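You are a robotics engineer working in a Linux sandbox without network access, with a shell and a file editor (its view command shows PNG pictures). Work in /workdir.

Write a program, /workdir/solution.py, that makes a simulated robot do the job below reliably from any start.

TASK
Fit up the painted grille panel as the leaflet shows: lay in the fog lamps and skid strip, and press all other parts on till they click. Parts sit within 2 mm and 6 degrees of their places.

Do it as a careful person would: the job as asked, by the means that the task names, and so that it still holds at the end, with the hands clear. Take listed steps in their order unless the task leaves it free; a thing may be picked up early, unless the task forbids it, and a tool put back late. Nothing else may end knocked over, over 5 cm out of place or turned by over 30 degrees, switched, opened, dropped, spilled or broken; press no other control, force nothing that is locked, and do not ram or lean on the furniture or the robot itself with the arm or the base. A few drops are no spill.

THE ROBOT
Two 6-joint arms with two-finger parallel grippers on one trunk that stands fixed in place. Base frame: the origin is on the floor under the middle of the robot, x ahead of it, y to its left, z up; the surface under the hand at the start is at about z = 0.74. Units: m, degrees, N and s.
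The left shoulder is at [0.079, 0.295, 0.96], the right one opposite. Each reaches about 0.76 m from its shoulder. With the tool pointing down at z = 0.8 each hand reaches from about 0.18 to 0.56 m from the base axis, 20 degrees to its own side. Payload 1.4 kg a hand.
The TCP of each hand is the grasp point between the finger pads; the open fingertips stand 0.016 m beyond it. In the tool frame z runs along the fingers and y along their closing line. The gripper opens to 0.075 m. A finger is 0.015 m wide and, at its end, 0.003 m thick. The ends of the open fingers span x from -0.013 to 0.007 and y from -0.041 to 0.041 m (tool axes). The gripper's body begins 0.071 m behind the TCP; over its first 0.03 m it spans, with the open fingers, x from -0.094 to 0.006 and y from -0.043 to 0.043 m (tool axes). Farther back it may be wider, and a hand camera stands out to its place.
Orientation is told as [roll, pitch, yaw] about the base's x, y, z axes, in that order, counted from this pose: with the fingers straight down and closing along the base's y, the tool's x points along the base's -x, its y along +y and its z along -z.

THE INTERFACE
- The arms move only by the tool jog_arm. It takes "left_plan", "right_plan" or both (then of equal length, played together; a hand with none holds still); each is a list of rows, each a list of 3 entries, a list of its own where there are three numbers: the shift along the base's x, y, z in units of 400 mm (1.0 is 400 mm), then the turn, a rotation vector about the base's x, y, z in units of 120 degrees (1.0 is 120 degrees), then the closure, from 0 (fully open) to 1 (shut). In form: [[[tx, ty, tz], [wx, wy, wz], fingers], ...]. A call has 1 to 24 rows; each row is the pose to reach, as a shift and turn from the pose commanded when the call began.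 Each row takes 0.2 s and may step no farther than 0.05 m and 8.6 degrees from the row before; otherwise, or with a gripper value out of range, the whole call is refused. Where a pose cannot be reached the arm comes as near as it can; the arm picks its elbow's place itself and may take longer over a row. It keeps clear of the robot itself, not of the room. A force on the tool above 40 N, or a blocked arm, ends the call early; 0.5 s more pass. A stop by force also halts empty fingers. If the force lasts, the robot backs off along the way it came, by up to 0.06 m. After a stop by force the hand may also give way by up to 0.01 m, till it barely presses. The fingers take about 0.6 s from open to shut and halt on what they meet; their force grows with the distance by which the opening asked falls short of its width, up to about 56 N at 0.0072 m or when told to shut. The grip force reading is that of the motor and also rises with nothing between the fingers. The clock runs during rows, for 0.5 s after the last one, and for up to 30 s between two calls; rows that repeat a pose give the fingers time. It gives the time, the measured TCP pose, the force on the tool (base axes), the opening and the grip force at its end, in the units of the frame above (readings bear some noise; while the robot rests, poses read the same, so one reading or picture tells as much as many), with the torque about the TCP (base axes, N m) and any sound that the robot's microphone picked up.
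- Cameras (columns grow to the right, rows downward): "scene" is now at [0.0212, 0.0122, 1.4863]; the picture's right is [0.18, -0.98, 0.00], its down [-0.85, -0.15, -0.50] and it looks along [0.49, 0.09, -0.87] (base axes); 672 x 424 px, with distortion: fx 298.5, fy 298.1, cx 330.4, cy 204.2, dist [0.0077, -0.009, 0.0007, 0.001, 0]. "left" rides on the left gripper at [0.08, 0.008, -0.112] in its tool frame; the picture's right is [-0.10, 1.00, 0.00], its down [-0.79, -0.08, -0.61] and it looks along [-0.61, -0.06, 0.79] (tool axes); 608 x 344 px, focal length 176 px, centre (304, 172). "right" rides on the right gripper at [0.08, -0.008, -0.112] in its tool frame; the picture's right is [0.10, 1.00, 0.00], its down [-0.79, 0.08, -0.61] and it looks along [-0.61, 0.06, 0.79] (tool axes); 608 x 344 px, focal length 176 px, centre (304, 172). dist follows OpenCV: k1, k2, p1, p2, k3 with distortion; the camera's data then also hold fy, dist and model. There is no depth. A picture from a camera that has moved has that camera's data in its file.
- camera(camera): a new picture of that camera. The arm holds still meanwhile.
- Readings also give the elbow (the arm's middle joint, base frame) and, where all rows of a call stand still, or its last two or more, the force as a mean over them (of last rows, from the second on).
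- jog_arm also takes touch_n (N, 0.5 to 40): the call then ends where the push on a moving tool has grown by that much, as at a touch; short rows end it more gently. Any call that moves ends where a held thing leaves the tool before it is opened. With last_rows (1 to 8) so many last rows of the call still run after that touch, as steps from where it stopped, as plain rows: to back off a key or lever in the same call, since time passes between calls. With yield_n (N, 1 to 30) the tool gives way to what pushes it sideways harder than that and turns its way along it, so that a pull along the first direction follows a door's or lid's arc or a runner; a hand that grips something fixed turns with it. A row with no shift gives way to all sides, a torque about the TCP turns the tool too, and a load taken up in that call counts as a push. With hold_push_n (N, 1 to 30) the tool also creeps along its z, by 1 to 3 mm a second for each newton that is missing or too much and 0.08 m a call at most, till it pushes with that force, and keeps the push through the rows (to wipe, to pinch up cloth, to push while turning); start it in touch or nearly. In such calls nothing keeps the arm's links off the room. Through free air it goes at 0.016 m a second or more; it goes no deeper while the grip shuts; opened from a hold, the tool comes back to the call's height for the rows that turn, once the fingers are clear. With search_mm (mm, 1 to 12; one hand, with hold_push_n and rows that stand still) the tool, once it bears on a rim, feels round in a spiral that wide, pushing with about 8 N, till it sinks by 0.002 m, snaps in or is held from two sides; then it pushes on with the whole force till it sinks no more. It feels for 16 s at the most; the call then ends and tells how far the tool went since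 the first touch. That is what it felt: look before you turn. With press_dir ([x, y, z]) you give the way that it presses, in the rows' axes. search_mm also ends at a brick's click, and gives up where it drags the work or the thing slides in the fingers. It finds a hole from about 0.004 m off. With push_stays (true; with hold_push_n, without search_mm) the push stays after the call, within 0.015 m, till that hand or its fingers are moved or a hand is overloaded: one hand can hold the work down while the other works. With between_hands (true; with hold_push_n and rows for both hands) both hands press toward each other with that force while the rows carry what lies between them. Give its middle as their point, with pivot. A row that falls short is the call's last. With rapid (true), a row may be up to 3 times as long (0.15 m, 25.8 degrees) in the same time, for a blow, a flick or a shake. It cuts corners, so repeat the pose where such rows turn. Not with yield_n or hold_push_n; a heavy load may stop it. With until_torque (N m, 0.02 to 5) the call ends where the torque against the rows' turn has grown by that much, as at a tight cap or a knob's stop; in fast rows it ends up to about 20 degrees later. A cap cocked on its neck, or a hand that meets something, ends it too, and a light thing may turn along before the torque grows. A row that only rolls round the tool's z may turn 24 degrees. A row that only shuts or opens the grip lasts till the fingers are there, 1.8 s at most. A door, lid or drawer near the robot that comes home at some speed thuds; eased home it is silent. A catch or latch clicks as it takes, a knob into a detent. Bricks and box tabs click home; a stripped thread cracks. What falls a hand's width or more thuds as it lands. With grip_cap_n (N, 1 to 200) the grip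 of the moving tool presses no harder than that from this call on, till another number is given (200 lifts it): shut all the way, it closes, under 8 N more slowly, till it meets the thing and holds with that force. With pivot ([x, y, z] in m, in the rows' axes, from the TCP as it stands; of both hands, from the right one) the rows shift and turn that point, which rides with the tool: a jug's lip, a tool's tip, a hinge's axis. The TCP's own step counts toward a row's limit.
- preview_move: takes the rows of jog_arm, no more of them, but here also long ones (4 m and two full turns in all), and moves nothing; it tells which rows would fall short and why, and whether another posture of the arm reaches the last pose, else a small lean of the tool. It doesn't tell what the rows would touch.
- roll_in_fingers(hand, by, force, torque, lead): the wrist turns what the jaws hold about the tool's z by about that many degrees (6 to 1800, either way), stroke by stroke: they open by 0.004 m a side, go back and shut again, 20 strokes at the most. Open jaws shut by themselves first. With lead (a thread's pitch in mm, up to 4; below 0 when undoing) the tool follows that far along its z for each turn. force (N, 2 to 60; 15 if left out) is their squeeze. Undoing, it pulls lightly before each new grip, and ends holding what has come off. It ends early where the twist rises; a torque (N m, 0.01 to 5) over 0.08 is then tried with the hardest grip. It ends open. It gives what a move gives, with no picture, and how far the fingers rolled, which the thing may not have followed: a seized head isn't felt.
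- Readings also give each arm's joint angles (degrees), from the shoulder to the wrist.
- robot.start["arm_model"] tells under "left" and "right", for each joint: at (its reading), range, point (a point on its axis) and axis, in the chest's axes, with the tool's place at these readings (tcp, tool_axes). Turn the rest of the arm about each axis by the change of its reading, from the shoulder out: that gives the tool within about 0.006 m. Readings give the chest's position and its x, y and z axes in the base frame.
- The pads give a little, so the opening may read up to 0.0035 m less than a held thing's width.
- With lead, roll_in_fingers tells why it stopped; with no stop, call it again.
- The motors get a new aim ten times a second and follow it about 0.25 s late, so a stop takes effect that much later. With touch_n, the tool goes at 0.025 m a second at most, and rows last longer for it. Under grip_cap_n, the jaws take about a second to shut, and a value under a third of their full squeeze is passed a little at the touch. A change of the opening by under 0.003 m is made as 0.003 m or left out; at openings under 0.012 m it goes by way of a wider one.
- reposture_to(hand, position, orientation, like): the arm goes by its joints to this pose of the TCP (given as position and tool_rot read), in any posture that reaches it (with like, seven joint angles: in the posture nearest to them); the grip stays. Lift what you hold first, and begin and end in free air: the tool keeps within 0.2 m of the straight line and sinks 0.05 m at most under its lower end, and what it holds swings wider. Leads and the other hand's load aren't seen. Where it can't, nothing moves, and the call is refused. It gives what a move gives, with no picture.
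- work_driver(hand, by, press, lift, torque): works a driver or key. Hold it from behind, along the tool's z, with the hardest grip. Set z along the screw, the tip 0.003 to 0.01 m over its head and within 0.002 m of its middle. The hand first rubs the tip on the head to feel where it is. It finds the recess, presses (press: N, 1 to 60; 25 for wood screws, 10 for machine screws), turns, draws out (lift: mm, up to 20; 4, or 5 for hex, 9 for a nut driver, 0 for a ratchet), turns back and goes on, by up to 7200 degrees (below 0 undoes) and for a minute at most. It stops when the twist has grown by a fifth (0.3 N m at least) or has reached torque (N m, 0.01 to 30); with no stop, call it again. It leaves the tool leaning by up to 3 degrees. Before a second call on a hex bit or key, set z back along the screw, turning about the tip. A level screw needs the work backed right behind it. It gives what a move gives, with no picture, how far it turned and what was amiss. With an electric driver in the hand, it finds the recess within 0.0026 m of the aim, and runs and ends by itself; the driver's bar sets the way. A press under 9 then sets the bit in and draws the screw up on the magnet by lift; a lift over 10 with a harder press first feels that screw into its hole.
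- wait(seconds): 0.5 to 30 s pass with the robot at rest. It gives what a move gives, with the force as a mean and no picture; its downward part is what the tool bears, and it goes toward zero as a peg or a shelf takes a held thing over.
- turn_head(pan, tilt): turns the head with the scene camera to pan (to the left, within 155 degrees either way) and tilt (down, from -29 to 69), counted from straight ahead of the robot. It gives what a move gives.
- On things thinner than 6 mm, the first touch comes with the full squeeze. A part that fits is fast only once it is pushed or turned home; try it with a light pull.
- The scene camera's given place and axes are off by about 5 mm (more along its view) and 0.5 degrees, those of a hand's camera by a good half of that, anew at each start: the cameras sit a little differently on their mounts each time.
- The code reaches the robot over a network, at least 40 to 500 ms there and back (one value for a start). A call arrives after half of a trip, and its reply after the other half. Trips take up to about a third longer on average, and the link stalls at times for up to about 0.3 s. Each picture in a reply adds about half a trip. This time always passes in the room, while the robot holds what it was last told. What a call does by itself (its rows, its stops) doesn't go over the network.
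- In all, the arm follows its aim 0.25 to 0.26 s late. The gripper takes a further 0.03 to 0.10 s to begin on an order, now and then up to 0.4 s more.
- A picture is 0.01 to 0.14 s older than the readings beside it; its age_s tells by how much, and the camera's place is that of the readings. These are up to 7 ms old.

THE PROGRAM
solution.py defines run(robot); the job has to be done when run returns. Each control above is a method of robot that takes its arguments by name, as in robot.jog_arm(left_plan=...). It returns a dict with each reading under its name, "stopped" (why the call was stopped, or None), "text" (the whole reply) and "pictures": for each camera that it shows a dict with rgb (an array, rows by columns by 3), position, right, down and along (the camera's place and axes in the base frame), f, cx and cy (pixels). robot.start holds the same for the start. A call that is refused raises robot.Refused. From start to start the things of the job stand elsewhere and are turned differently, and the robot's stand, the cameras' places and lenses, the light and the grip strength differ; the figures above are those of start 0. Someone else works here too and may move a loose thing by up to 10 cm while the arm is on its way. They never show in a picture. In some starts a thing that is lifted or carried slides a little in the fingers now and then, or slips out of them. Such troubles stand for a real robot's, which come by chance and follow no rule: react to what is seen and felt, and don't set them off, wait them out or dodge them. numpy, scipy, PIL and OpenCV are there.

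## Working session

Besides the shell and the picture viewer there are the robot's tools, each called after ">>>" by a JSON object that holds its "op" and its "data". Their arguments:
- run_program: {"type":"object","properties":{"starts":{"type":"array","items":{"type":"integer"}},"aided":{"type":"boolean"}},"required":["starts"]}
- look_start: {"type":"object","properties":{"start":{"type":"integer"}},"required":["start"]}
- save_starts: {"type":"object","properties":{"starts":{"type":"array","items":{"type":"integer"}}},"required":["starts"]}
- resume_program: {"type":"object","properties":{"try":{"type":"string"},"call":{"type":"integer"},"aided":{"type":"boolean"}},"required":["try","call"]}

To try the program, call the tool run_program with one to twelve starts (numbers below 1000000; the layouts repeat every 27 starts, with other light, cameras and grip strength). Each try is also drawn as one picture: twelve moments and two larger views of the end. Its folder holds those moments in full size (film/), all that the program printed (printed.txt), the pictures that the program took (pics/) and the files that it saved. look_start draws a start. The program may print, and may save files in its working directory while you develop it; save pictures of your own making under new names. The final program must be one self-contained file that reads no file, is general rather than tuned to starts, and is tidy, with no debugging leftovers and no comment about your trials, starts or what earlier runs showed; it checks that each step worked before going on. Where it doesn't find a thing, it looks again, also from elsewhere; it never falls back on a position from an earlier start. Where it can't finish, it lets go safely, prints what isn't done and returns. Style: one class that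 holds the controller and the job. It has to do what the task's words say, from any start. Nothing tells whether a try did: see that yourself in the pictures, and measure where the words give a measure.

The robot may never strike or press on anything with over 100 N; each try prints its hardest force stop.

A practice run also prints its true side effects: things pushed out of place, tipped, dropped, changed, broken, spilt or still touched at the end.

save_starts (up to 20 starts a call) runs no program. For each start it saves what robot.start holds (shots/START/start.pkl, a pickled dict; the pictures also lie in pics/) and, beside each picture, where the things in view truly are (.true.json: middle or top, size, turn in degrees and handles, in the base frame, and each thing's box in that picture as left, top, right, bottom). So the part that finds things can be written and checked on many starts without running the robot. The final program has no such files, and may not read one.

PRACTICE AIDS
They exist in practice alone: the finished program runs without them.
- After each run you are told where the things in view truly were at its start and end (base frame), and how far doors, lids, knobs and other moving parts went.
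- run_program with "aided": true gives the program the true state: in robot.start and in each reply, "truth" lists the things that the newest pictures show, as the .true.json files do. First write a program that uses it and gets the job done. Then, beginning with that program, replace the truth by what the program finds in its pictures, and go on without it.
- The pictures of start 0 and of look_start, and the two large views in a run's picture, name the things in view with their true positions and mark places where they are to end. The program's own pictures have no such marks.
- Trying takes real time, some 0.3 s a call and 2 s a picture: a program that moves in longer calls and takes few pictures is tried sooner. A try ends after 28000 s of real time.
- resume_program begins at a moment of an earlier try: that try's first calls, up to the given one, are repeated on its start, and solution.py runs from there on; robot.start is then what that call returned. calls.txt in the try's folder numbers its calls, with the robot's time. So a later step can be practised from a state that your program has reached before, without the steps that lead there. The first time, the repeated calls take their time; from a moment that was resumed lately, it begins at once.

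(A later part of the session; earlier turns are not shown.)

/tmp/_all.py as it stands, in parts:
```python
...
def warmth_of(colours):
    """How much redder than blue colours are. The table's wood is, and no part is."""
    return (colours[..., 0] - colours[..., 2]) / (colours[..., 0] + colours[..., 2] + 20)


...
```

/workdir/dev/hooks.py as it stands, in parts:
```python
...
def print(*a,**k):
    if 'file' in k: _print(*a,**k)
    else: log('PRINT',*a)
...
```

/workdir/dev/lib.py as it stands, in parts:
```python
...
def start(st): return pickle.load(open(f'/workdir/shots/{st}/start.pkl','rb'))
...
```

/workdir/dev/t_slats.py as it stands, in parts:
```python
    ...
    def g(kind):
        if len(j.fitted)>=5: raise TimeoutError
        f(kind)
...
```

```bash
cd /workdir && sed -n 380,740p src/f_job.py
```

```text
        self.go(arm, *route[1:], speed=0.03)
        part.pose = route[2] @ inverse(route[1]) @ part.pose
        clear = route[0] @ inverse(route[1]) @ route[2]
        self.go(arm, shift(z=3 * MM) @ clear, shift(z=0.03) @ clear)

    def make_way(self, plan):
        """Slides the block a little aside if it hems a part in, or else an awkward part. Returns whether it did."""
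        for block in self.blocks:
            if not self.block_moved and plan.cost > 150 and beside(block, [plan.part]):
                self.take_stock(block)
                shove = plan_shove(self.arms, self.room, block, *ways_apart(block, beside(block, self.loose)))
                if shove:
                    self.block_moved = True
                    self.shove(block, *shove)
                    return True
        self.take_stock(plan.part)
        if plan.part.kind.length < 0.1 and self.awkward(plan):
            shove = plan_shove(self.arms, self.room, plan.part, *ways_to_ease(self.arms, self.room, plan.part))
            if shove:
                self.shove(plan.part, *shove)
                return True
        return False

    def get_at(self, kind, fetched=None):
        """Returns the plan for a part, after making way for the fingers if it is awkward to grip where it lies."""
        plan = self.single_out(kind, fetched)
        for _ in range(4):
            if not self.make_way(plan):
                break
            plan = self.single_out(kind, fetched and plan.part)
        if np.isinf(plan.cost):
            raise RuntimeError(f"the {kind.name} is out of reach")
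        return plan

    def astride(self, plan):
        """The pose in which the open fingers stand round a part. If they slant, the lower one gets more room."""
        grasp = plan.part.pose @ plan.approach
        return grasp @ shift(y=-4 * MM * grasp[2, 1])

    def hover(self, plan, height):
        """The pose over a part from which the fingers come down round it."""
        grasp = self.astride(plan)
        return backed_off(grasp, height - clearance(self.room.coarse, apply(grasp, fingertips(plan.width + 6 * MM))))

    def sidestep(self, plan):
        """Where a wall leaves a finger no room to come down, lowers the hand farther out and then closes up."""
        arm, grasp, top = plan.arm, self.astride(plan), apply(plan.part.pose, plan.part.kind.shape.corners)[:, 2].max()
        low = backed_off(grasp, top + 5 * MM - lowest(grasp, fingertips(arm.gap)))
        steps = np.array([0, 2, -2, 4, -4, 6, -6, 8, -8, 10, -10]) * MM
        fingers = apply(low @ shift(y=steps), finger_points(arm.gap + 6 * MM))
        step = steps[np.argmax(clearance(self.room.fine, fingers) > 0)]
        if step:
            self.go(arm, self.hover(plan, 0.004) @ shift(y=step), *low @ shift(y=[step, -0.4 * step]), speed=0.02)

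    def feel_table(self, arm, floor):
        """Touches the table to learn the hand's height. Returns whether it got down to it."""
        self.touch_down(arm, floor)
        tips = whole_hand(arm.gap)
        tip = tips[apply(self.tool(arm), tips)[:, 2].argmin()]
        fit = adjust(arm.belief, lambda states: apply(self.tool(arm, states), tip)[:, 2:] + TIP_GIVE - TABLE_Z,
                     sigma=0.4 * MM)
        roomy = clearance(self.room.fine, apply(floor, finger_points(arm.gap + 8 * MM) * [1.3, 1, 1])) > 0
        reached = fit.surprise < 3.5 or roomy and lowest(self.tool(arm), tips) < TABLE_Z + 7 * MM
        if reached:
            arm.belief = fit
        return reached

    def straddle(self, plan):
        """Lowers the open fingers round a part and, where the hand has room for it, feels the table with them."""
        arm, part, drift = plan.arm, plan.part, np.zeros(2)
        for _ in range(3):
            if not self.sight(arm, part) and self.doubted != len(self.fitted):
                self.doubted = len(self.fitted)  # once is enough: chrome may show no outline from here
                raise RuntimeError(f"the {part.kind.name} isn't where it was seen")
            grasp = self.astride(plan)
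            floor = shift(*-drift) @ backed_off(grasp, TABLE_Z - lowest(grasp, whole_hand(arm.gap)))
            self.settle(arm, shift(*-drift) @ self.hover(plan, 0.004), (arm.gap - plan.width) / 5)
            self.sidestep(plan)
            if clearance(self.room.coarse, apply(floor, HAND_POINTS)) < 0.9 * HEADROOM:
                self.settle(arm, backed_off(grasp, max(floor[2, 3] - grasp[2, 3], 0)), 1.3 * MM)
            elif self.feel_table(arm, floor):
                loosen(arm.belief, PART, [2.5 * MM, 2.5 * MM, 0, 0, 0, 0], 1)
                self.sight(arm, part)
            short = difference(self.tool(arm), grasp)[2]
            if short < 3 * MM:
                return
            drift += 0.5 * difference(self.tool(arm), backed_off(grasp, short))[:2]
            self.go(arm, self.hover(plan, 0.01))
        raise RuntimeError(f"the fingers don't get round the {part.kind.name}")

    def pick(self, plan):
        arm, part, kind = plan.arm, plan.part, plan.part.kind
        low = shift(z=-0.01) @ part.pose @ plan.approach
        spares = [spare for spare in (9 * MM, 12 * MM, 16 * MM)
                  if clearance(self.room.fine, apply(low, finger_points(plan.width + spare + 4 * MM))) > 0]
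        self.set_jaws(arm, plan.width + max(spares, default=6 * MM))
        self.take_stock()
        self.travel(arm, self.hover(plan, 0.011))
        yaw_doubt = 8 if part.tilt else 0.3 / kind.length if kind.length else 0
        self.attend(arm, part.pose, middle(part), [3.5, 3.5, 0, 0, 0, yaw_doubt])
        self.straddle(plan)
        grasp = aim = part.pose @ plan.approach
        if plan.seat is None:  # a grip that falls short may flick the part out of reach
            deeper = min(lowest(grasp, fingertips(plan.width)) - TABLE_Z, 4 * MM)
            aim = shift(*grasp[:3, 2] * [4 * MM, 4 * MM, deeper]) @ grasp
        lift = max(TABLE_Z + MM - lowest(aim, fingertips(arm.gap)), 0)  # fingers that drag on the table don't line up
        self.settle(arm, shift(z=lift) @ aim, 1.3 * MM)
        if lift > 2 * MM:
            self.rise(arm, -lift - 4 * MM)
        self.set_jaws(arm, 0)
        if kind in SLATS and plan.seat is not None and abs(arm.gap + MM - kind.height) < 0.8 * MM:
            self.rolls_due = 1
            raise RuntimeError(f"the {kind.name} lies on its side")
        if arm.gap < EMPTY_GAP or abs(arm.gap + MM - plan.width) > (1.8 * MM if plan.seat is not None else 0.025):
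            raise RuntimeError(f"the fingers missed the {kind.name}")
        slip = to_vector(shift(*-PAD) @ inverse(self.tool(arm)) @ grasp @ shift(*PAD)) * [1, 0, 1, 0, 1, 0]
        if plan.seat is None:  # slanting jaws tip what they grip
            upright = self.tool(arm)[2, :3]
            slip[3:] += 0.6 * upright[1] * np.cross([0, 1, 0], upright)
        arm.held, self.sightings = part, others_than(self.sightings, [part])
        self.take_stock()
        self.attend(arm, nudged(inverse(plan.grip), PAD, slip), PAD, GRIP_SIGMA)
        if plan.seat is not None:
            self.sight(arm, part)
        arm.taken_from = self.part_pose(arm)
        self.rise(arm, 0.015)

    def check_grip(self, arm):
        """Makes sure that the part is still held, and looks where the hand is. Returns whether the panel was seen."""
        if arm.gap < EMPTY_GAP:
            raise RuntimeError(f"the {arm.held.kind.name} slipped out of the fingers")
        return self.look(arm).placed

    def holding_at(self, arm, pose, height=0.0):
        return shift(z=height) @ pose @ inverse(self.in_hand(arm))

    def let_go(self, arm):
        arm.held = None
        self.set_jaws(arm, arm.gap + 0.009)
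        if abs(self.tool(arm)[2, 1]) > 0.8:  # the lower finger lies under the part
            self.go(arm, shift(z=-0.006) @ backed_off(self.tool(arm), 0.012), speed=0.03)
        self.rise(arm, 0.035)

    def put_down(self, arm, pose):
        part = arm.held
        self.travel(arm, self.holding_at(arm, pose, 0.02))
        self.check_grip(arm)
        self.touch_down(arm, self.holding_at(arm, pose))
        self.rise(arm, 0.5 * MM)
        part.pose = shift(*difference(self.part_pose(arm), pose)[:2]) @ pose
        self.let_go(arm)
        self.sightings.append([part])
        self.take_stock()

    def dip(self, arm, pose):
        """Sets the held part down at a pose, stirs it round lightly and bears down. Returns how far off it is."""
        kind = arm.held.kind
        heights = kind.stub + np.array([4, 3, -2]) * MM
        lift = max(heights[0] - difference(self.part_pose(arm), pose)[2], 0)
        self.go(arm, shift(z=lift) @ self.tool(arm), *self.holding_at(arm, pose, heights), speed=0.035)
        rim = joints_for(arm, self.holding_at(arm, pose, heights[-1]))
        give = yielding(rim, self.in_hand(arm)[:3, 3])
        push = max((16 if kind in SLATS else 11) * MM / (give[2] ** 2 @ STIFFNESS), 4)
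        self.steer(arm, rim + np.vstack([STIR_FORCES, np.linspace(STIR_FORCES[-1], [0, 0, -push], 3)]) @ give, 0.2)
        self.check_grip(arm)
        return difference(self.part_pose(arm), pose)

    def slide_in(self, arm, pose):
        """Slides the held strip to and fro, and ends where it lies lower. Returns whether its recess stops it."""
        places = [to_vector(inverse(pose) @ self.part_pose(arm))]
        for along in np.copysign(1, places[0][4]) * np.array([0.02, -0.024, 0.02, -0.02]):
            self.go(arm, *[self.holding_at(arm, pose @ shift(x), -6 * MM) for x in (0, along)])
            self.check_grip(arm)
            places.append(to_vector(inverse(pose) @ self.part_pose(arm)))
            slid, _, risen = (places[-1] - places[-2])[:3]
            if len(places) > 2 and abs(slid) < 9 * MM and risen < MM:
                return True
        return False

    def sink_in(self, arm, pose, lenience):
        """Pushes a held part that has begun to go in on down. Returns whether it is then in its seat."""
        kind, first = arm.held.kind, difference(self.part_pose(arm), pose)
        if first[2] > 0.9 * kind.stub or kind is SKID_STRIP and not self.slide_in(arm, pose):
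            return False
        self.go(arm, shift(z=-difference(self.part_pose(arm), pose)[2] - 2 * MM) @ self.tool(arm), speed=0.035)
        self.check_grip(arm)
        if kind is SKID_STRIP:
            return out_of_line(kind, self.part_pose(arm), pose) < 3.3 * MM * lenience
        errors = np.array([first, difference(self.part_pose(arm), pose)])
        deep = errors[:, 2].min() < 0.35 * kind.stub * lenience
        centred = np.abs(errors[:, :2] @ unit(self.tool(arm)[:2, 1])).max() < 2.2 * MM * lenience
        return deep and centred and norm(errors[1, :2]) < 6.5 * MM

    def insert(self, plan):
        """Dips the held part at its seat, and at points round it, until it sinks in."""
        arm, kind, clicks = plan.arm, plan.part.kind, self.clicks
        self.travel(arm, self.holding_at(arm, plan.end, kind.stub + 0.016))
        self.check_grip(arm)
        self.go(arm, self.holding_at(arm, plan.end, kind.stub + 0.005))
        if not self.check_grip(arm):
            raise RuntimeError(f"the seat of the {kind.name} isn't in sight")
        drift = 0.3 * difference(self.part_pose(arm), plan.end) * [1, 1, 0, 0, 0, 1]
        closing, unloaded = turn("z", heading(self.tool(arm)[:, 1])), arm.belief
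        for dip in range(14):
            arm.belief = deepcopy(unloaded)
            aim = shift(*apply(closing, DIP_SPREAD * dip**0.5 * turn("z", 2.4 * dip)[:3, 1])) @ plan.end
            error = self.dip(arm, nudged(aim, aim[:3, 3], -drift))
            drift += 0.2 * error * [1, 1, 0, 0, 0, 1] / max(norm(error[:2]) / (4 * MM), 1)
            if self.sink_in(arm, plan.end, 1 + 0.05 * dip) or self.clicks > clicks:
                return
        self.rolls_due = 2 * (kind in SLATS)  # a slat looks the same upside down
        raise RuntimeError(f"the {kind.name} doesn't go in")

    def click_due(self):
        return self.clicks < sum(part.kind.clicks for part in self.fitted)

    def push_home(self, part):
        if not self.click_due():
            return
        opening = 0.047 if part.kind is LAMP_RING else 0.0
        self.take_stock()
        arm, tool = plan_press(self.arms, self.room, part, opening)
        self.set_jaws(arm, opening)
        self.travel(arm, shift(z=0.014) @ tool)
        self.look(arm)
        self.settle(arm, shift(z=0.009) @ tool, 2 * MM)
        self.touch_down(arm, tool)
        self.press(arm)
        self.rise(arm, 0.02)

    def is_home(self, plan, lenience):
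        """Whether the last part has clicked or, if it is the strip, is seen to lie in its recess."""
        arm, part = plan.arm, plan.part
        if part.kind is not SKID_STRIP:
            return not self.click_due()
        self.attend(arm, plan.seat, middle(part), [2, 2.5, 1.5, 0, 0, 0.6])
        seen = self.sight(arm, part)
        error, part.pose = out_of_line(part.kind, part.pose, plan.seat), plan.seat
        return seen and error < 2.3 * MM * lenience

    def take_back(self, plan):
        """Grips the last part again, where it was let go or else where it sits when it is home."""
        arm = plan.arm
        for grasp in (plan.left_at, plan.end @ plan.grip):
            self.set_jaws(arm, plan.width + 0.011)
            self.travel(arm, shift(z=0.025) @ grasp)
            self.look(arm, plan.part)
            for height in (0.015, 0):
                self.settle(arm, shift(z=height) @ grasp, 1.3 * MM)
            self.set_jaws(arm, 0)
            if arm.gap > EMPTY_GAP:
                break
        arm.held = self.fitted.pop()
        self.attend(arm, inverse(plan.grip), PAD, GRIP_SIGMA)
        self.take_stock()

    # The job

    def open_seats(self, kind):
        taken = [part.pose for part in of_kind(self.fitted, kind)]
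        return [seat for seat in self.panel @ kind.seats if not any(np.allclose(seat, pose) for pose in taken)]

    def far_parts(self):
        """The parts that will be hard to get at once the panel is fitted up. Some may be hidden behind it."""
        for side in (-1, 1):
            spots = apply(self.panel, [(side * x, y, TABLE_Z - PANEL_Z)
                                       for x in np.linspace(0, 0.24, 9) for y in (0.13, 0.15)])
            self.view_spots(spots, np.ones(len(spots)), self.arms)
        seated = [(kind.shape, seat) for kind in LEAFLET for seat in self.open_seats(kind)]
        room = make_room(self.fixed_bodies() + seated, self.ground, self.table, [])
        return [part for part in self.loose if trouble_to_grip(self.arms, room, part, part.pose[None]) > 110]

    def fetch(self, part):
        plan = self.get_at(part.kind, part)
        self.pick(plan)
        self.put_down(plan.arm, plan.end)

    def roll(self, part):
        """Rolls a slat onto its next face, the same way round as before, or else brings it to where that is easy."""
        sense = np.copysign(1, part.pose[:3, 0] @ self.roll_axis)
        plan = plan_roll(self.arms, self.room, part, sense)
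        if plan.cost > 260:
            self.fetch(part)
            return
        self.pick(plan)
        self.put_down(plan.arm, plan.end)
        self.rolls_due, self.roll_axis = self.rolls_due - 1, sense * plan.end[:3, 0]

    def lay_in(self, kind):
        """Takes one part of a kind to a seat, putting it down for a better grip on the way if need be."""
        for _ in range(4):
            if self.rolls_due:
                self.roll(self.single_out(kind).part)
        for _ in range(4):
            plan = self.get_at(kind)
            self.pick(plan)
            if plan.seat is not None:
                self.insert(plan)
                plan.part.pose, plan.left_at, plan.arm.held = plan.seat, self.tool(plan.arm), None
                self.fitted.append(plan.part)
                return plan
            self.put_down(plan.arm, plan.end)
        raise RuntimeError(f"the {kind.name} can't be gripped as its seat needs")

    def free_hands(self):
        for arm in self.arms:
            if arm.held and arm.gap > EMPTY_GAP:
                self.rise(arm, 0.03)
                self.put_down(arm, arm.taken_from)
            elif not arm.parked:
                self.let_go(arm)
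        self.take_stock()

    def report(self, trouble):
        """Tells of a mishap, and keeps the pose that led to it so that the next plan avoids it."""
        print(f"Trouble: {trouble}.")
        self.failures.append(self.attempt)

    def persist(self, step, *arguments):
        """Does a step, trying again in another way after each mishap."""
        for attempt in range(8):
            try:
                if attempt:
                    self.free_hands()
                return step(*arguments)
            except (RuntimeError, ValueError) as trouble:
                self.report(trouble)
        raise RuntimeError("too many mishaps")

    def fit(self, kind):
        """Lays a part in and presses it home. One that isn't home then is taken out and laid in anew."""
        for lenience in (1, 1.4, 1.8):
            plan = self.persist(self.lay_in, kind)
            self.persist(self.free_hands)
            self.persist(self.push_home, plan.part)
            if self.persist(self.is_home, plan, lenience):
                return
            self.report(f"the {kind.name} isn't home")
            self.persist(self.take_back, plan)
            self.persist(self.free_hands)
        raise RuntimeError(f"the {kind.name} doesn't go home")

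    def run(self):
        try:
            self.persist(self.survey)
            for arm in self.arms:
                self.persist(self.calibrate, arm)
            for part in self.persist(self.far_parts):
                try:
                    self.persist(self.fetch, part)
                except RuntimeError:
                    self.persist(self.free_hands)
            for kind in LEAFLET:
                for _ in kind.seats:
                    self.fit(kind)
        except RuntimeError:
            self.persist(self.free_hands)
            names = [kind.name for kind in LEAFLET for _ in kind.seats]
            print("Not done:", ", ".join(names[len(self.fitted) - self.click_due():]))
        for arm in self.arms:
            self.persist(self.park, arm)
```

```bash
cd /workdir && cat src/d_plan.py
```

```text
# Planning. The room is a map of heights; a plan is one carry, with one hand and one grip.

MAP_CELL, MAP_CORNER, MAP_SIZE = 1.5 * MM, np.array([0.0, -0.9]), (700, 1200)
MAP_POINTS = np.dstack([*(np.indices(MAP_SIZE).T * MAP_CELL + MAP_CORNER).T, np.full(MAP_SIZE, TABLE_Z)])
PLATFORM = make_shape([], [(prism(oblong(344, 896), 800, 875), BLACK)])
PLATFORM_LOW, PLATFORM_HIGH = np.array([-1, -0.44, 0.8]), np.array([0.166, 0.44, 0.875])
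FINGER_LENGTH = FINGER_SECTIONS[0][0] * MM
PAD = np.array([0.5, 0, 13]) * MM
PADS_DOWN = FINGERS_DOWN @ shift(*-PAD)
WIDEST, LONGEST_REACH = 0.075, 0.76
HEADROOM = 4 * MM  # that the gripper's body keeps over everything but the bare table
STOPOVER_COST = 25


def finger_points(gap):
    """Points on the outside of both fingers, in the tool's frame."""
    sections = np.array(FINGER_SECTIONS)[::-1]
    levels = [16.9, 12, 5, -3, -11, -20, -32, -46, -66]
    back, front, inner, outer = (np.interp(levels, sections[:, 0], column) for column in sections.T[1:])
    around = [(front, inner), (front, outer), ((front + back) / 2, 0.8 * outer), (back, inner + 2.5)]
    half = min(gap, WIDEST) / 2 / MM
    return np.vstack([np.column_stack([x, side * (y + half), levels]) for side in (1, -1) for x, y in around]) * MM


def fingertips(gap):
    return finger_points(gap)[::9]


def hand_points():
    """Points on the gripper's body, the wrist and the hand camera, in the tool's frame."""
    profile = [(6, -101), (6, -71), (-25, -71), (-55, -71), (-84, -44), (-100, -56), (-110, -72), (-104, -101)]
    body = [(x, y, z) for x, z in profile for y in np.linspace(-43, 43, 5)]
    wrist = prism(circle(70, -44)[::3], -135, -175)
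    camera = prism([(x, y) for x in (-13, 0, 13) for y in (-16, 0, 16)], -22, 0)
    return np.vstack([body, wrist, apply(shift(80, 0, -112) @ turn("y", -38 * DEG), camera)]) * MM


HAND_POINTS = hand_points()
SIGHT_LINE = np.linspace([0.08, 0, -0.112], PAD, 13)[:-1]


def whole_hand(gap):
    return np.vstack([finger_points(gap), HAND_POINTS])


def backed_off(tool, height):
    """A tool pose raised in the plane of its fingers, so that slanting ones pass what lies beside them."""
    up = [0, 0, 1] - tool[2, 1] * tool[:3, 1]
    return shift(*up * height / up[2]) @ tool


def platform_gap(points):
    return np.maximum(points - PLATFORM_HIGH, PLATFORM_LOW - points).max(-1).min(-1)


def map_cells(points):
    cells = np.clip((points[..., :2] - MAP_CORNER) / MAP_CELL + 0.5, 0, np.subtract(MAP_SIZE, 1)).astype(np.int32)
    return cells[..., 0], cells[..., 1]


def grown(mask, radius):
    return cv2.distanceTransform(np.uint8(~mask), cv2.DIST_L2, 3) * MAP_CELL <= radius


def make_room(bodies, ground, table, failures):
    """The heights of some bodies (fine), the same with the table and a margin (coarse), and the poses that failed."""
    heights = ground.copy()
    solids = [apply(pose, solid) for shape, pose in bodies for solid in shape.solids]
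    for solid in sorted(solids, key=lambda corners: corners[:, 2].max()):
        cv2.fillConvexPoly(heights, cv2.convexHull(np.column_stack(map_cells(solid)[::-1])), solid[:, 2].max())
    coarse = np.maximum(cv2.dilate(heights, np.ones((17, 17), np.uint8)), TABLE_Z - HEADROOM)
    return SimpleNamespace(fine=heights, coarse=coarse, table=table, failures=failures,
                           random=np.random.default_rng(len(failures)))


def clearance(heights, points):
    return (points[..., 2] - heights[map_cells(points)]).min(-1)


def lowest(pose, points):
    return apply(pose, points)[..., 2].min(-1)


def heading(vectors):
    return np.arctan2(vectors[..., 1], vectors[..., 0])


def reach_to(points):
    return np.min([norm(points[..., :2] - shoulder[:2, 3]) for shoulder in SHOULDER.values()], 0)


def lying(kind, x, y, yaw, tilt):
    """Pose of a part on the table, with its middle over x and y."""
    rest = turn("x", tilt) @ shift(z=-kind.height / 2)
    return shift(x, y, TABLE_Z - lowest(rest, kind.shape.corners)) @ turn("z", yaw) @ rest


def pose_costs(arm, room, tools, widths):
    """How awkward it is to bring the tool down into each of these poses; infinite where it cannot be done."""
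    costs, widths = np.full(len(tools), np.inf), np.broadcast_to(widths, len(tools))
    chosen = np.flatnonzero(tools[:, 2, 2] < -0.45)
    for rise in (0.04, -0.012, 0):
        joints = joints_for(arm, shift(z=rise) @ tools[chosen])
        slack = np.minimum(joints - JOINT_LOW, JOINT_HIGH - joints) / DEG
        chosen, joints, slack = (values[slack.min(1) > 3] for values in (chosen, joints, slack))
    tools, read = tools[chosen], SHOULDER[arm.name] @ forward(joints)
    lean = np.arccos(np.minimum(-tools[:, 2, 2], 1)) / DEG
    cost = (lean / 15) ** 2 + np.maximum(lean - 38, 0) + 120 * np.abs(tools[:, 2, 1])
    cost += (np.maximum(60 - joints[:, 2] / DEG, 0) / 7) ** 2 + 0.5 * np.maximum(10 - slack.min(1), 0)
    headroom = clearance(room.coarse, apply(tools, HAND_POINTS)) / MM
    cost += np.where(headroom < HEADROOM / MM, np.inf, np.maximum(15 - headroom, 0))
    cost += 12 * (clearance(room.fine, apply(tools, SIGHT_LINE)) < 3 * MM)
    for width in np.unique(widths[chosen]):
        same = widths[chosen] == width
        points = np.vstack([whole_hand(width + 10 * MM), SIGHT_LINE])
        gap = np.minimum(platform_gap(apply(tools[same], points)) + 3 * MM,
                         platform_gap(apply(read[same], points))) / MM
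        cost[same] += np.interp(gap, [2, 9, 30], [110, 32, 0], left=np.inf)
        for spare, penalty in ((-2, 90), (2, 150), (7, 30), (13, 10), (22, 3)):
            points = apply(tools[same], finger_points(width + spare * MM))
            cost[same] += penalty * (clearance(room.fine, points) < 0.5 * MM)
        cost[same] += np.where(lowest(tools[same], fingertips(width)) < TABLE_Z + 0.5 * MM, np.inf, 0)
    for name, failed in room.failures:
        alike = np.exp(-(norm((tools - failed)[:, :3, 0]) / 0.4) ** 2) * (norm((tools - failed)[:, :2, 3]) < 0.025)
        cost += 30 * (name == arm.name) * alike
    costs[chosen] = cost
    return costs


def best_pose(arms, costs, tools):
    """The hand and the pose of least cost, from a row of costs for each arm."""
    hand, index = np.unravel_index(np.argmin(costs), np.shape(costs))
    if np.isinf(costs[hand][index]):
        raise RuntimeError("neither hand can get there")
    return arms[hand], tools[index]


def plan_view(arms, room, spots, weights):
    """The hand and its pose whose camera shows the most of some spots on the table, from near and steeply above."""
    count, uniform = 1500, room.random.uniform
    tools = turn("z", uniform(-3, 3, count)) @ turn("y", uniform(-0.6, 0.3, count))
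    tools = tools @ turn("x", uniform(-0.8, 0.8, count) ** 3) @ FINGERS_DOWN
    rays = unit(np.column_stack([uniform(-0.7, 0.7, count), uniform(-0.8, -0.3, count), np.ones(count)]))
    ahead = (tools @ arms[0].mount @ shift(*rays.T * uniform(0.15, 0.3, count)))[:, :3, 3]
    tools = shift(*(room.random.choice(spots, count, p=weights / weights.sum()) - ahead).T) @ tools
    tools = tools[clearance(np.maximum(room.coarse, PANEL_Z), apply(tools, finger_points(WIDEST))) > 0.02]
    costs = np.array([pose_costs(arm, room, tools, arm.gap) + 30 * arm.parked for arm in arms])
    for hand, index in np.argwhere(np.isfinite(costs)):
        camera = tools[index] @ arms[hand].mount
        across, down, depth = apply(inverse(camera), spots).T
        lines = camera[:3, 3] - spots
        between = spots[:, None] + lines[:, None] * np.linspace(0.15, 0.9, 12)[:, None] ** 2
        shown = (np.abs(across) < 1.4 * depth) & (down > -0.9 * depth) & (down < -0.2 * depth)
        shown &= (clearance(room.fine, between) > 0) & (platform_gap(between) > 0.01)
        worth = np.clip(3 * unit(lines)[:, 2] - 1.7, 0, 1) * np.sqrt(0.17 / np.maximum(depth, 0.17))
        costs[hand, index] -= 300 * np.average(shown * worth, weights=weights)
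    return best_pose(arms, costs, tools)


def plan_press(arms, room, part, opening):
    """The hand and its pose whose fingertips bear best on a part in its seat."""
    kind = part.kind
    hands = (turn("z", np.arange(0, 360, 15) * DEG)[:, None] @ turn("y", np.arange(-48, 13, 3) * DEG)).reshape(-1, 4, 4)
    hands = hands @ FINGERS_DOWN
    hands = hands @ shift(np.clip(hands[:, 2, 0] / 0.1, -1, 1) * 5 * MM, 0, -FINGER_LENGTH)
    tools = (part.pose @ shift(kind.spots, 0, kind.height)[:, None] @ hands).reshape(-1, 4, 4)
    costs = []
    for arm in arms:
        softness = np.square(yielding(joints_for(arm, tools))[:, 2]) @ STIFFNESS / MM
        costs.append(pose_costs(arm, room, shift(z=5 * MM) @ tools, opening) + 3 * arm.parked
                     + 8 * np.maximum(softness - 5, 0) + np.repeat(np.abs(kind.spots) / 0.018, len(hands)) ** 3)
    return best_pose(arms, costs, tools)


def flat_grips(kind, tilt):
    """Tool poses in the part's frame, with the width between the jaws and a cost for each."""
    grips = []
    for across, width, cost in ((shift(), kind.width, 0), (turn("z", 90 * DEG), kind.length, 25 * (kind.length > 0.06)),
                                (turn("x", 90 * DEG), kind.height, 15), (turn("x", -90 * DEG), kind.height, 15)):
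        for from_end in (0.025, 0.055, 0.085) if kind in SLATS else (kind.length / 2,):
            along = min(from_end - kind.length / 2, 0)
            for pitch in np.arange(-180, 180, 4) * DEG if 0 < width < WIDEST else ():
                hand = across @ turn("y", pitch) @ PADS_DOWN
                level = kind.sunk + 2.5 * MM - lowest(hand, fingertips(0))
                if across[2, 2] < 0.5:
                    level = kind.height / 2
                elif tilt or abs(pitch) > 45 * DEG:
                    level = kind.sunk + min(5 * MM if tilt < np.pi else MM, 0.35 * (kind.height - kind.sunk))
                if tilt or hand[2, 2] < -0.45 and across[2, 2] > 0.5:
                    grips.append((shift(along, 0, level) @ hand, width, cost + (along / 0.03) ** 2))
    return [np.array(column) for column in zip(*grips)]


def leaning_hands(room, part, count):
    """Tool poses about the pads that mostly lean away from a shoulder, toward a part."""
    uniform = room.random.uniform
    bearings = room.random.choice([heading((part.pose - shoulder)[:, 3]) for shoulder in SHOULDER.values()], count)
    leans = uniform(max(4.7 * (reach_to(middle(part)) - part.kind.length / 2 - 0.58), -0.5), 1.05, count)
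    rolls = uniform(-2.1, 2.1, count)
    return turn("z", bearings + uniform(-1.2, 1.2, count) ** 3) @ turn("y", -leans) @ turn("z", rolls) @ PADS_DOWN


def skew_grips(arms, room, part):
    """Grips that take a part by its edges. They only serve to fetch it from where no flat grip reaches."""
    kind, uniform, count = part.kind, room.random.uniform, 50000
    hands = leaning_hands(room, part, count)
    facing, slant = heading(hands[..., 1]) - 90 * DEG, np.arcsin(np.abs(hands[:, 2, 1]))
    twist = ((facing - heading(part.pose[:, 0]) + 45 * DEG) % (90 * DEG) - 45 * DEG) * bool(kind.length or part.tilt)
    sides = turn("z", facing - twist)
    if kind.length > 0.1:
        hands, twist = turn("z", -twist) @ hands, 0
    x, y, z = apply(inverse(sides) @ part.pose, kind.shape.corners[ConvexHull(kind.shape.corners).vertices]).T
    walls = [y < y.min(0) + 1.6 * MM, y > y.max(0) - 1.6 * MM]
    foot, top = np.where(walls, z, 1).min(1).max(0), np.where(walls, z, 0).max(1).min(0)
    breadth = np.ptp(y, axis=0)
    widths = (breadth / np.cos(slant) + np.ptp(x, axis=0) * np.abs(twist) / 2).round(3)
    # The upper fingertip has to get below the top edge while the lower one stays above the table.
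    tips = lowest(hands, fingertips(0))
    highest = top - breadth / 2 * np.tan(slant) - tips - 4 * MM
    level = np.maximum(np.minimum(highest - 3 * MM, (foot + top) / 2),
                       TABLE_Z + 0.5 * MM - tips + (widths / 2 + 3 * MM) * np.sin(slant))
    level += np.maximum(highest - level, 0) * uniform(0, 1, count)
    leeway = np.maximum(np.ptp(x, axis=0) / 2 - 0.01, 0) * bool(kind.length)
    along = uniform(-1, 1, count) * (leeway + 0.01)
    tools = sides @ shift(np.average(x, 0, walls[0]) + along, y.min(0) + breadth / 2, level) @ inverse(sides) @ hands
    extra = 40 + (twist * max(kind.length, 0.03) / (2.5 * MM)) ** 2 + (along / 0.03) ** 2
    extra += (np.maximum(np.abs(along) - leeway, 0) / (1.3 * MM)) ** 2
    extra += np.where(widths > WIDEST - 8 * MM, np.inf, 2 * np.maximum((level - highest) / MM + 3.5, 0) ** 2)
    chosen = np.flatnonzero(extra < 400)
    costs = extra[chosen] + np.min([pose_costs(arm, room, tools[chosen], widths[chosen]) for arm in arms], 0)
    return [column[chosen[np.argsort(costs)[:10]]] for column in (inverse(part.pose) @ tools, widths, extra)]


def grip_costs(arms, room, grips, widths, poses, slant):
    """For each row of like poses of a part, each arm and each grip: the least cost, and the pose that has it.

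    slant: how far the closing line of each grip may be from level, as a sine.
    """
    tools = poses[:, :, None] @ grips
    usable = np.abs(tools[..., 2, 1]) < slant
    costs = np.full((len(arms), *usable.shape), np.inf)
    costs[:, usable] = [pose_costs(arm, room, tools[usable], np.broadcast_to(widths, usable.shape)[usable])
                        for arm in arms]
    costs = costs.swapaxes(0, 1)
    return costs.min(2), poses[np.arange(len(poses))[:, None, None], costs.argmin(2)]


def trouble_to_grip(arms, room, part, poses):
    """How awkward the best flat grip on a part is, for each of some poses of it."""
    costs = grip_costs(arms, room, *flat_grips(part.kind, part.tilt)[:2], poses[:, None] @ part.kind.turns, 0.05)[0]
    return np.minimum(costs.min((1, 2)), 200) + 1000 * np.maximum(reach_to(poses[:, :3, 3]) - 0.62, 0)


def ways_to_ease(arms, room, part):
    """Some shifts of a part, and how much easier each makes it to grip."""
    ways = turn("z", np.arange(120) * 3 * DEG)[:, :3, 0] * np.resize([0.018, 0.04, 0.07], (120, 1))
    trouble = trouble_to_grip(arms, room, part, shift(*np.vstack([ways, np.zeros(3)]).T) @ part.pose)
    return ways, trouble[-1] - trouble[:-1]


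def ways_apart(block, parts):
    """Short shifts of the block, square to its sides, and how much room each makes for some parts."""
    ways = 0.037 * (block.pose @ turn("z", np.arange(4) * 90 * DEG))[:, :3, 0]
    return ways, 3 * ways @ sum(unit(middle(block) - middle(part)) for part in parts) / MM


def plan_shove(arms, room, part, ways, gains):
    """A hand and the poses of its shut fingers that slide a thing along the best of some ways, if any is worth it.

    A ring is hooked from inside.
    """
    kind, uniform, count = part.kind, room.random.uniform, 40000
    aims, corners = unit(ways), apply(part.pose, kind.shape.corners)
    swept = apply(part.pose, kind.shape.points) + np.multiply.outer(np.linspace(0.2, 1, 5), ways)[:, :, None]
    gains = gains - 3000 * ((room.fine > 0) | ~room.table)[map_cells(swept)].mean((0, 2))
    if gains.max() <= 10:
        return None
    picks = room.random.choice(np.flatnonzero(gains > 10), count)
    backs = np.full(len(aims), -0.023) if kind is LAMP_RING else ((middle(part) - corners) @ aims.T).max(0)
    gaps, levels = uniform(0.011, 0.022, count), uniform(TABLE_Z + 6 * MM, corners[:, 2].max() - 3 * MM, count)
    places = middle(part) - aims[picks] * (backs[picks] + gaps)[:, None]
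    starts = shift(*places.T[:2], levels) @ leaning_hands(room, part, count)
    touches = shift(*aims[picks].T * (gaps - 5 * MM)) @ starts
    routes = np.stack([starts, touches, shift(*ways[picks].T) @ touches], 1)
    # The fingers push best with their flat front, and low down.
    extra = 8 * norm(starts[:, :3, 0] - aims[picks]) + (2 * (levels - TABLE_Z) + gaps) / MM - gains[picks]
    costs = extra + np.array([sum(pose_costs(arm, room, routes[:, k], 0.0) for k in (0, 2)) / 5 for arm in arms])
    around = make_room(bodies_of([part]), room.fine, room.table, []).fine
    for index in np.argsort(costs.min(0))[:np.isfinite(costs.min(0)).sum()]:
        fingers = apply(routes[index], finger_points(3 * MM))
        if min(clearance(around, fingers[0]), *clearance(room.fine, fingers)) > 0:
            return arms[costs[:, index].argmin()], routes[index]
    return None


def free_places(room, kind, tilt):
    """Some poses in which a part can be put down in between."""
    random = room.random
    x, y, yaw = random.uniform(0.23, 0.62, 4000), random.normal(0, 0.28, 4000), random.uniform(0, 7, 4000)
    poses = lying(kind, x, y, yaw, tilt)
    free = room.table & ~grown(room.fine > 0, 0.025)
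    return poses[free[map_cells(apply(poses, kind.shape.points[::5]))].all(1)][:80]


def plan_carry(arms, room, part, seat, stopover=None):
    """The first carry of the easiest way to bring a part to a seat.

    stopover: whether the part is put down on the way; if this is left out, it is where that helps.
    A part that has been knocked over is first put down so that it comes to rest the right way up.
    """
    kind, fallen = part.kind, bool(part.fallen and part.tilt)
    leans = shift(z=-lowest(kind.leans, kind.shape.corners)) @ kind.leans
    lift = shift(z=(5 if part.tilt else 3) * MM)
    grips, widths, extra = flat_grips(kind, part.tilt)
    seating, seated = grip_costs(arms, room, grips, widths,
                                 lift @ seat @ (kind.turns[:, None] @ leans).reshape(1, -1, 4, 4), 1)
    # The hand's camera should not see the panel edge-on.
    seating += 250 * np.maximum(0.3 - (seated @ grips)[..., 2, :3] @ unit(SIGHT_LINE[0] - PAD), 0)
    costs, poses = grip_costs(arms, room, grips, widths, part.pose @ kind.turns[None], 0.05)
    totals, ends = costs + extra + seating, inverse(lift) @ seated
    may_help = totals.min() > min(STOPOVER_COST + (seating + extra).min() + costs.min(), 80)
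    if fallen or stopover or stopover is None and may_help:
        flat = len(grips)
        if (costs + extra).min() > 50:
            grips, widths, extra = map(np.concatenate, zip((grips, widths, extra), skew_grips(arms, room, part)))
        tilts = [part.tilt, *np.maximum(kind.tilts[:fallen], part.tilt - 80 * DEG)]
        places = np.vstack([[part.pose], *(free_places(room, kind, tilt) for tilt in tilts)])
        costs, poses = grip_costs(arms, room, grips, widths, places[:, None] @ kind.turns,
                                  0.05 + (np.arange(len(grips)) >= flat))
        detour = STOPOVER_COST + 15 * (norm((places - seat)[:, :2, 3]) + norm((places - part.pose)[:, :2, 3]))
        detour += 100 * fallen * np.isclose(places[:, 2, 2], part.pose[2, 2])
        # What it costs to end a carry at the seat (row 0) or at a place, with all that is still to do from there.
        onward, ends = np.full(costs.shape, np.inf), poses.copy()
        onward[:1, :, :flat], ends[:1, :, :flat] = seating, inverse(lift) @ seated
        for _ in range(2):
            onward[1:] = (costs + (detour + (costs + extra + onward.min(0)).min((1, 2)))[:, None, None])[1:]
        totals = costs[0] + extra + onward
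        totals[0] += 500 if fallen or stopover else 0
    goal, hand, grip = np.unravel_index(totals.argmin(), totals.shape)
    return SimpleNamespace(cost=totals.min(), reach=costs[0].min(), arm=arms[hand], part=part, grip=grips[grip],
                           width=widths[grip], approach=inverse(part.pose) @ poses[0, hand, grip] @ grips[grip],
                           end=ends[goal, hand, grip], seat=None if goal else seat)


def plan_roll(arms, room, part, sense):
    """A carry that sets a slat down so far tipped about its length that it falls on its next face."""
    kind = part.kind
    grips, _, extra = flat_grips(kind, 0)
    grips = shift(z=4.5 * MM) @ np.vstack(kind.turns[:, None] @ grips)  # its edge has to reach the table first
    places = np.vstack([[part.pose], free_places(room, kind, sense * 60 * DEG)])
    costs = grip_costs(arms, room, grips, kind.height, places[:, None], 1)[0]
    totals = costs[0] + np.tile(extra, 2) + costs[1:]
    goal, hand, grip = np.unravel_index(totals.argmin(), totals.shape)
    return SimpleNamespace(cost=totals.min(), arm=arms[hand], part=part, grip=grips[grip], width=kind.height,
                           approach=grips[grip], end=places[1 + goal], seat=None)
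```

```bash
cd /workdir && ls shots | tr '\n' ' ' && cat dev/ed.py && cat dev/rs.sh dev/rd.sh dev/pics.py && cat > /tmp/wb.py <<'E'
exec(open('/workdir/dev/lib.py').read())
for st in sorted(map(int,os.listdir('/workdir/shots'))):
    s=start(st); out=[]
    for c in ('scene','left','right'):
        rgb=np.asarray(s['pictures'][c]['rgb'],np.float32)
        m=(warmth_of(rgb)>0.15)&(rgb.mean(-1)>60)
        w=np.median(rgb[m],0); g=np.array([182,144,94.])/w; g/=g.mean()
        out.append('%s %.2f %s %s'%(c[0],m.mean(),w,g))
    print(st,' | '.join(out))
E
timeout 300 python3 /tmp/wb.py
```

```text
0 1 10 11 12 13 14 15 16 17 18 19 2 20 21 22 23 24 25 26 3 4 5 6 7 8 9 def edit(p,*pairs):
    p='/workdir/'+p; s=open(p).read()
    for a,b in pairs:
        assert s.count(a)==1,(a,s.count(a))
        s=s.replace(a,b)
    open(p,'w').write(s)
def swap(p,first,after,new):
    p='/workdir/'+p; s=open(p).read(); a=s.index(first); b=s.index(after,a+1) if after else len(s)
    open(p,'w').write(s[:a]+new+s[b:])
#!/bin/sh
# usage: rs.sh runfolder -> only troubles, with the plan they belong to
/workdir/dev/rd.sh $1 | sed -E 's/Trouble: //; s/stopped in row [0-9]+ \((left|right) hand\): //; s/the (left|right) arm was held up //; s/\(the readings.*//' | awk '/PLAN/{p=$0; sub(/^ *[0-9]+ [0-9.]+ PLAN /,"",p); sub(/ true-ref.*/,"",p)} /picked|inserted| press |LOOKROUND|SURVEY| sight /{s=$3" "$4} /PLAN/{s="plan"} /#[0-9]+ at /{s="at "$3} /PRINT/{sub(/PRINT /,""); print $0" <"s"> "p; p=""} /LOOKROUND|END|Error|pop|thud/{print}' | cut -c1-210
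#!/bin/sh
# usage: rd.sh runfolder  -> filtered log
grep -vE ' fit |  parts |  truth |  notice ' runs/$1/log.txt | sed -E 's/  +/ /g; s/jog_arm \{\} //; s/; the commanded pose.*//' | cut -c1-170
import sys,cv2,numpy as np,os
# usage: pics.py run:n[,n] ...
ims=[]; C=int(os.environ.get('C',2)); Z=float(os.environ.get('Z',1))
for a in sys.argv[1:]:
    r,ns=a.split(':')
    for n in map(int,ns.split(',')):
        im=cv2.imread('/workdir/runs/%s/i%03d.jpg'%(r,n))
        if os.environ.get('B'): x0,y0,x1,y1=map(int,os.environ['B'].split(',')); im=im[y0:y1,x0:x1]
        im=cv2.resize(im,None,fx=Z,fy=Z,interpolation=cv2.INTER_CUBIC if Z>1 else cv2.INTER_AREA); cv2.putText(im,'%s #%d'%(r[9:],n),(3,14),0,.5,(0,255,255),1,cv2.LINE_AA); ims.append(im)
h,w=max(i.shape[0] for i in ims),max(i.shape[1] for i in ims)
ims=[cv2.copyMakeBorder(i,0,h-i.shape[0],0,w-i.shape[1],0) for i in ims]; ims+=[0*ims[0]]*(-len(ims)%C)
os.system('rm -f /workdir/v/a.png'); cv2.imwrite('/workdir/v/a.png',np.vstack([np.hstack(ims[i:i+C]) for i in range(0,len(ims),C)]))
0 s 0.20 [168. 138.  90.] [1.02 0.99 0.99] | l 0.46 [183. 140.  88.] [0.97 1.   1.04] | r 0.25 [201. 157. 102.] [0.99 1.   1.01]
1 s 0.16 [189. 150.  95.] [0.99 0.99 1.02] | l 0.48 [196. 153.  97.] [0.98 0.99 1.02] | r 0.45 [156. 123.  77.] [0.98 0.99 1.03]
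2 s 0.19 [190. 151.  95.] [0.99 0.99 1.02] | l 0.47 [159. 125.  80.] [0.99 1.   1.02] | r 0.42 [188. 144.  93.] [0.97 1.01 1.02]
3 s 0.24 [181. 152. 104.] [1.06 0.99 0.95] | l 0.27 [182. 147.  98.] [1.02 1.   0.98] | r 0.30 [172. 149. 106.] [1.09 1.   0.91]
4 s 0.22 [164. 131.  86.] [1.01 1.   0.99] | l 0.40 [161. 123.  78.] [0.97 1.   1.03] | r 0.35 [168. 129.  83.] [0.98 1.01 1.02]
5 s 0.19 [172. 137.  89.] [1. 1. 1.] | l 0.35 [153. 128.  87.] [1.05 0.99 0.95] | r 0.23 [176. 139.  90.] [1.   1.   1.01]
6 s 0.16 [180. 141.  90.] [0.99 1.   1.02] | l 0.31 [165. 132.  86.] [1.01 1.   1.  ] | r 0.37 [156. 130.  88.] [1.05 0.99 0.96]
7 s 0.21 [175. 139.  90.] [1. 1. 1.] | l 0.44 [171. 124.  77.] [0.93 1.01 1.06] | r 0.31 [141. 109.  69.] [0.97 1.   1.03]
8 s 0.14 [171. 137.  89.] [1.01 0.99 1.  ] | l 0.44 [170. 132.  84.] [0.98 1.   1.02] | r 0.43 [164. 129.  82.] [0.99 0.99 1.02]
9 s 0.23 [177. 135.  87.] [0.97 1.01 1.02] | l 0.35 [199. 151.  98.] [0.97 1.01 1.02] | r 0.19 [147. 121.  82.] [1.04 1.   0.96]
10 s 0.19 [156. 123.  80.] [1. 1. 1.] | l 0.40 [167. 134.  88.] [1.01 1.   0.99] | r 0.44 [156. 124.  81.] [1. 1. 1.]
11 s 0.20 [173. 135.  85.] [0.98 0.99 1.03] | l 0.41 [184. 148.  99.] [1.02 1.   0.98] | r 0.24 [190. 153. 100.] [1.01 0.99 0.99]
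12 s 0.20 [174. 143.  95.] [1.03 0.99 0.98] | l 0.49 [205. 165. 109.] [1.02 1.   0.99] | r 0.33 [165. 133.  87.] [1.01 0.99 0.99]
13 s 0.14 [168. 132.  84.] [0.99 0.99 1.02] | l 0.43 [173. 139.  93.] [1.02 1.   0.98] | r 0.48 [194. 152. 101.] [1.   1.01 0.99]
14 s 0.17 [170. 131.  85.] [0.98 1.01 1.01] | l 0.48 [173. 137.  91.] [1.01 1.01 0.99] | r 0.31 [174. 138.  92.] [1.01 1.01 0.99]
15 s 0.26 [182. 144.  92.] [0.99 0.99 1.01] | l 0.40 [190. 154. 101.] [1.02 0.99 0.99] | r 0.46 [197. 157. 102.] [1. 1. 1.]
16 s 0.21 [183. 141.  89.] [0.97 1.   1.03] | l 0.46 [174. 143.  95.] [1.03 0.99 0.98] | r 0.41 [176. 144.  96.] [1.03 1.   0.97]
17 s 0.28 [172. 137.  91.] [1.01 1.   0.99] | l 0.38 [173. 139.  98.] [1.04 1.02 0.94] | r 0.26 [156. 122.  80.] [0.99 1.01 1.  ]
18 s 0.31 [163. 132.  88.] [1.02 1.   0.98] | l 0.47 [192. 153.  99.] [1.   0.99 1.  ] | r 0.31 [161. 128.  83.] [1. 1. 1.]
19 s 0.18 [183. 151. 101.] [1.04 0.99 0.97] | l 0.42 [194. 150.  97.] [0.98 1.   1.01] | r 0.50 [190. 148.  97.] [0.99 1.01 1.  ]
20 s 0.17 [159. 127.  83.] [1.01 1.   1.  ] | l 0.39 [168. 129.  82.] [0.97 1.   1.03] | r 0.42 [150. 113.  70.] [0.95 1.   1.05]
21 s 0.29 [135. 108.  70.] [1.   0.99 1.  ] | l 0.46 [166. 136.  89.] [1.02 0.99 0.99] | r 0.27 [162. 124.  83.] [0.99 1.02 0.99]
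22 s 0.30 [181. 142.  90.] [0.98 0.99 1.02] | l 0.17 [168. 133.  86.] [1.   1.   1.01] | r 0.21 [167. 136.  89.] [1.02 0.99 0.99]
23 s 0.29 [181. 143.  92.] [0.99 1.   1.01] | l 0.40 [193. 150.  97.] [0.99 1.   1.01] | r 0.30 [207. 161. 103.] [0.98 1.   1.02]
24 s 0.16 [193. 145.  92.] [0.96 1.01 1.04] | l 0.38 [175. 141.  95.] [1.02 1.   0.97] | r 0.33 [191. 146.  97.] [0.98 1.02 1.  ]
25 s 0.15 [166. 130.  83.] [0.99 1.   1.02] | l 0.38 [149. 118.  76.] [1.   1.   1.01] | r 0.46 [160. 128.  84.] [1.01 1.   0.99]
26 s 0.14 [188. 147.  92.] [0.98 0.99 1.03] | l 0.36 [154. 123.  81.] [1.01 1.   0.99] | r 0.41 [160. 128.  83.] [1.01 0.99 1.  ]
```

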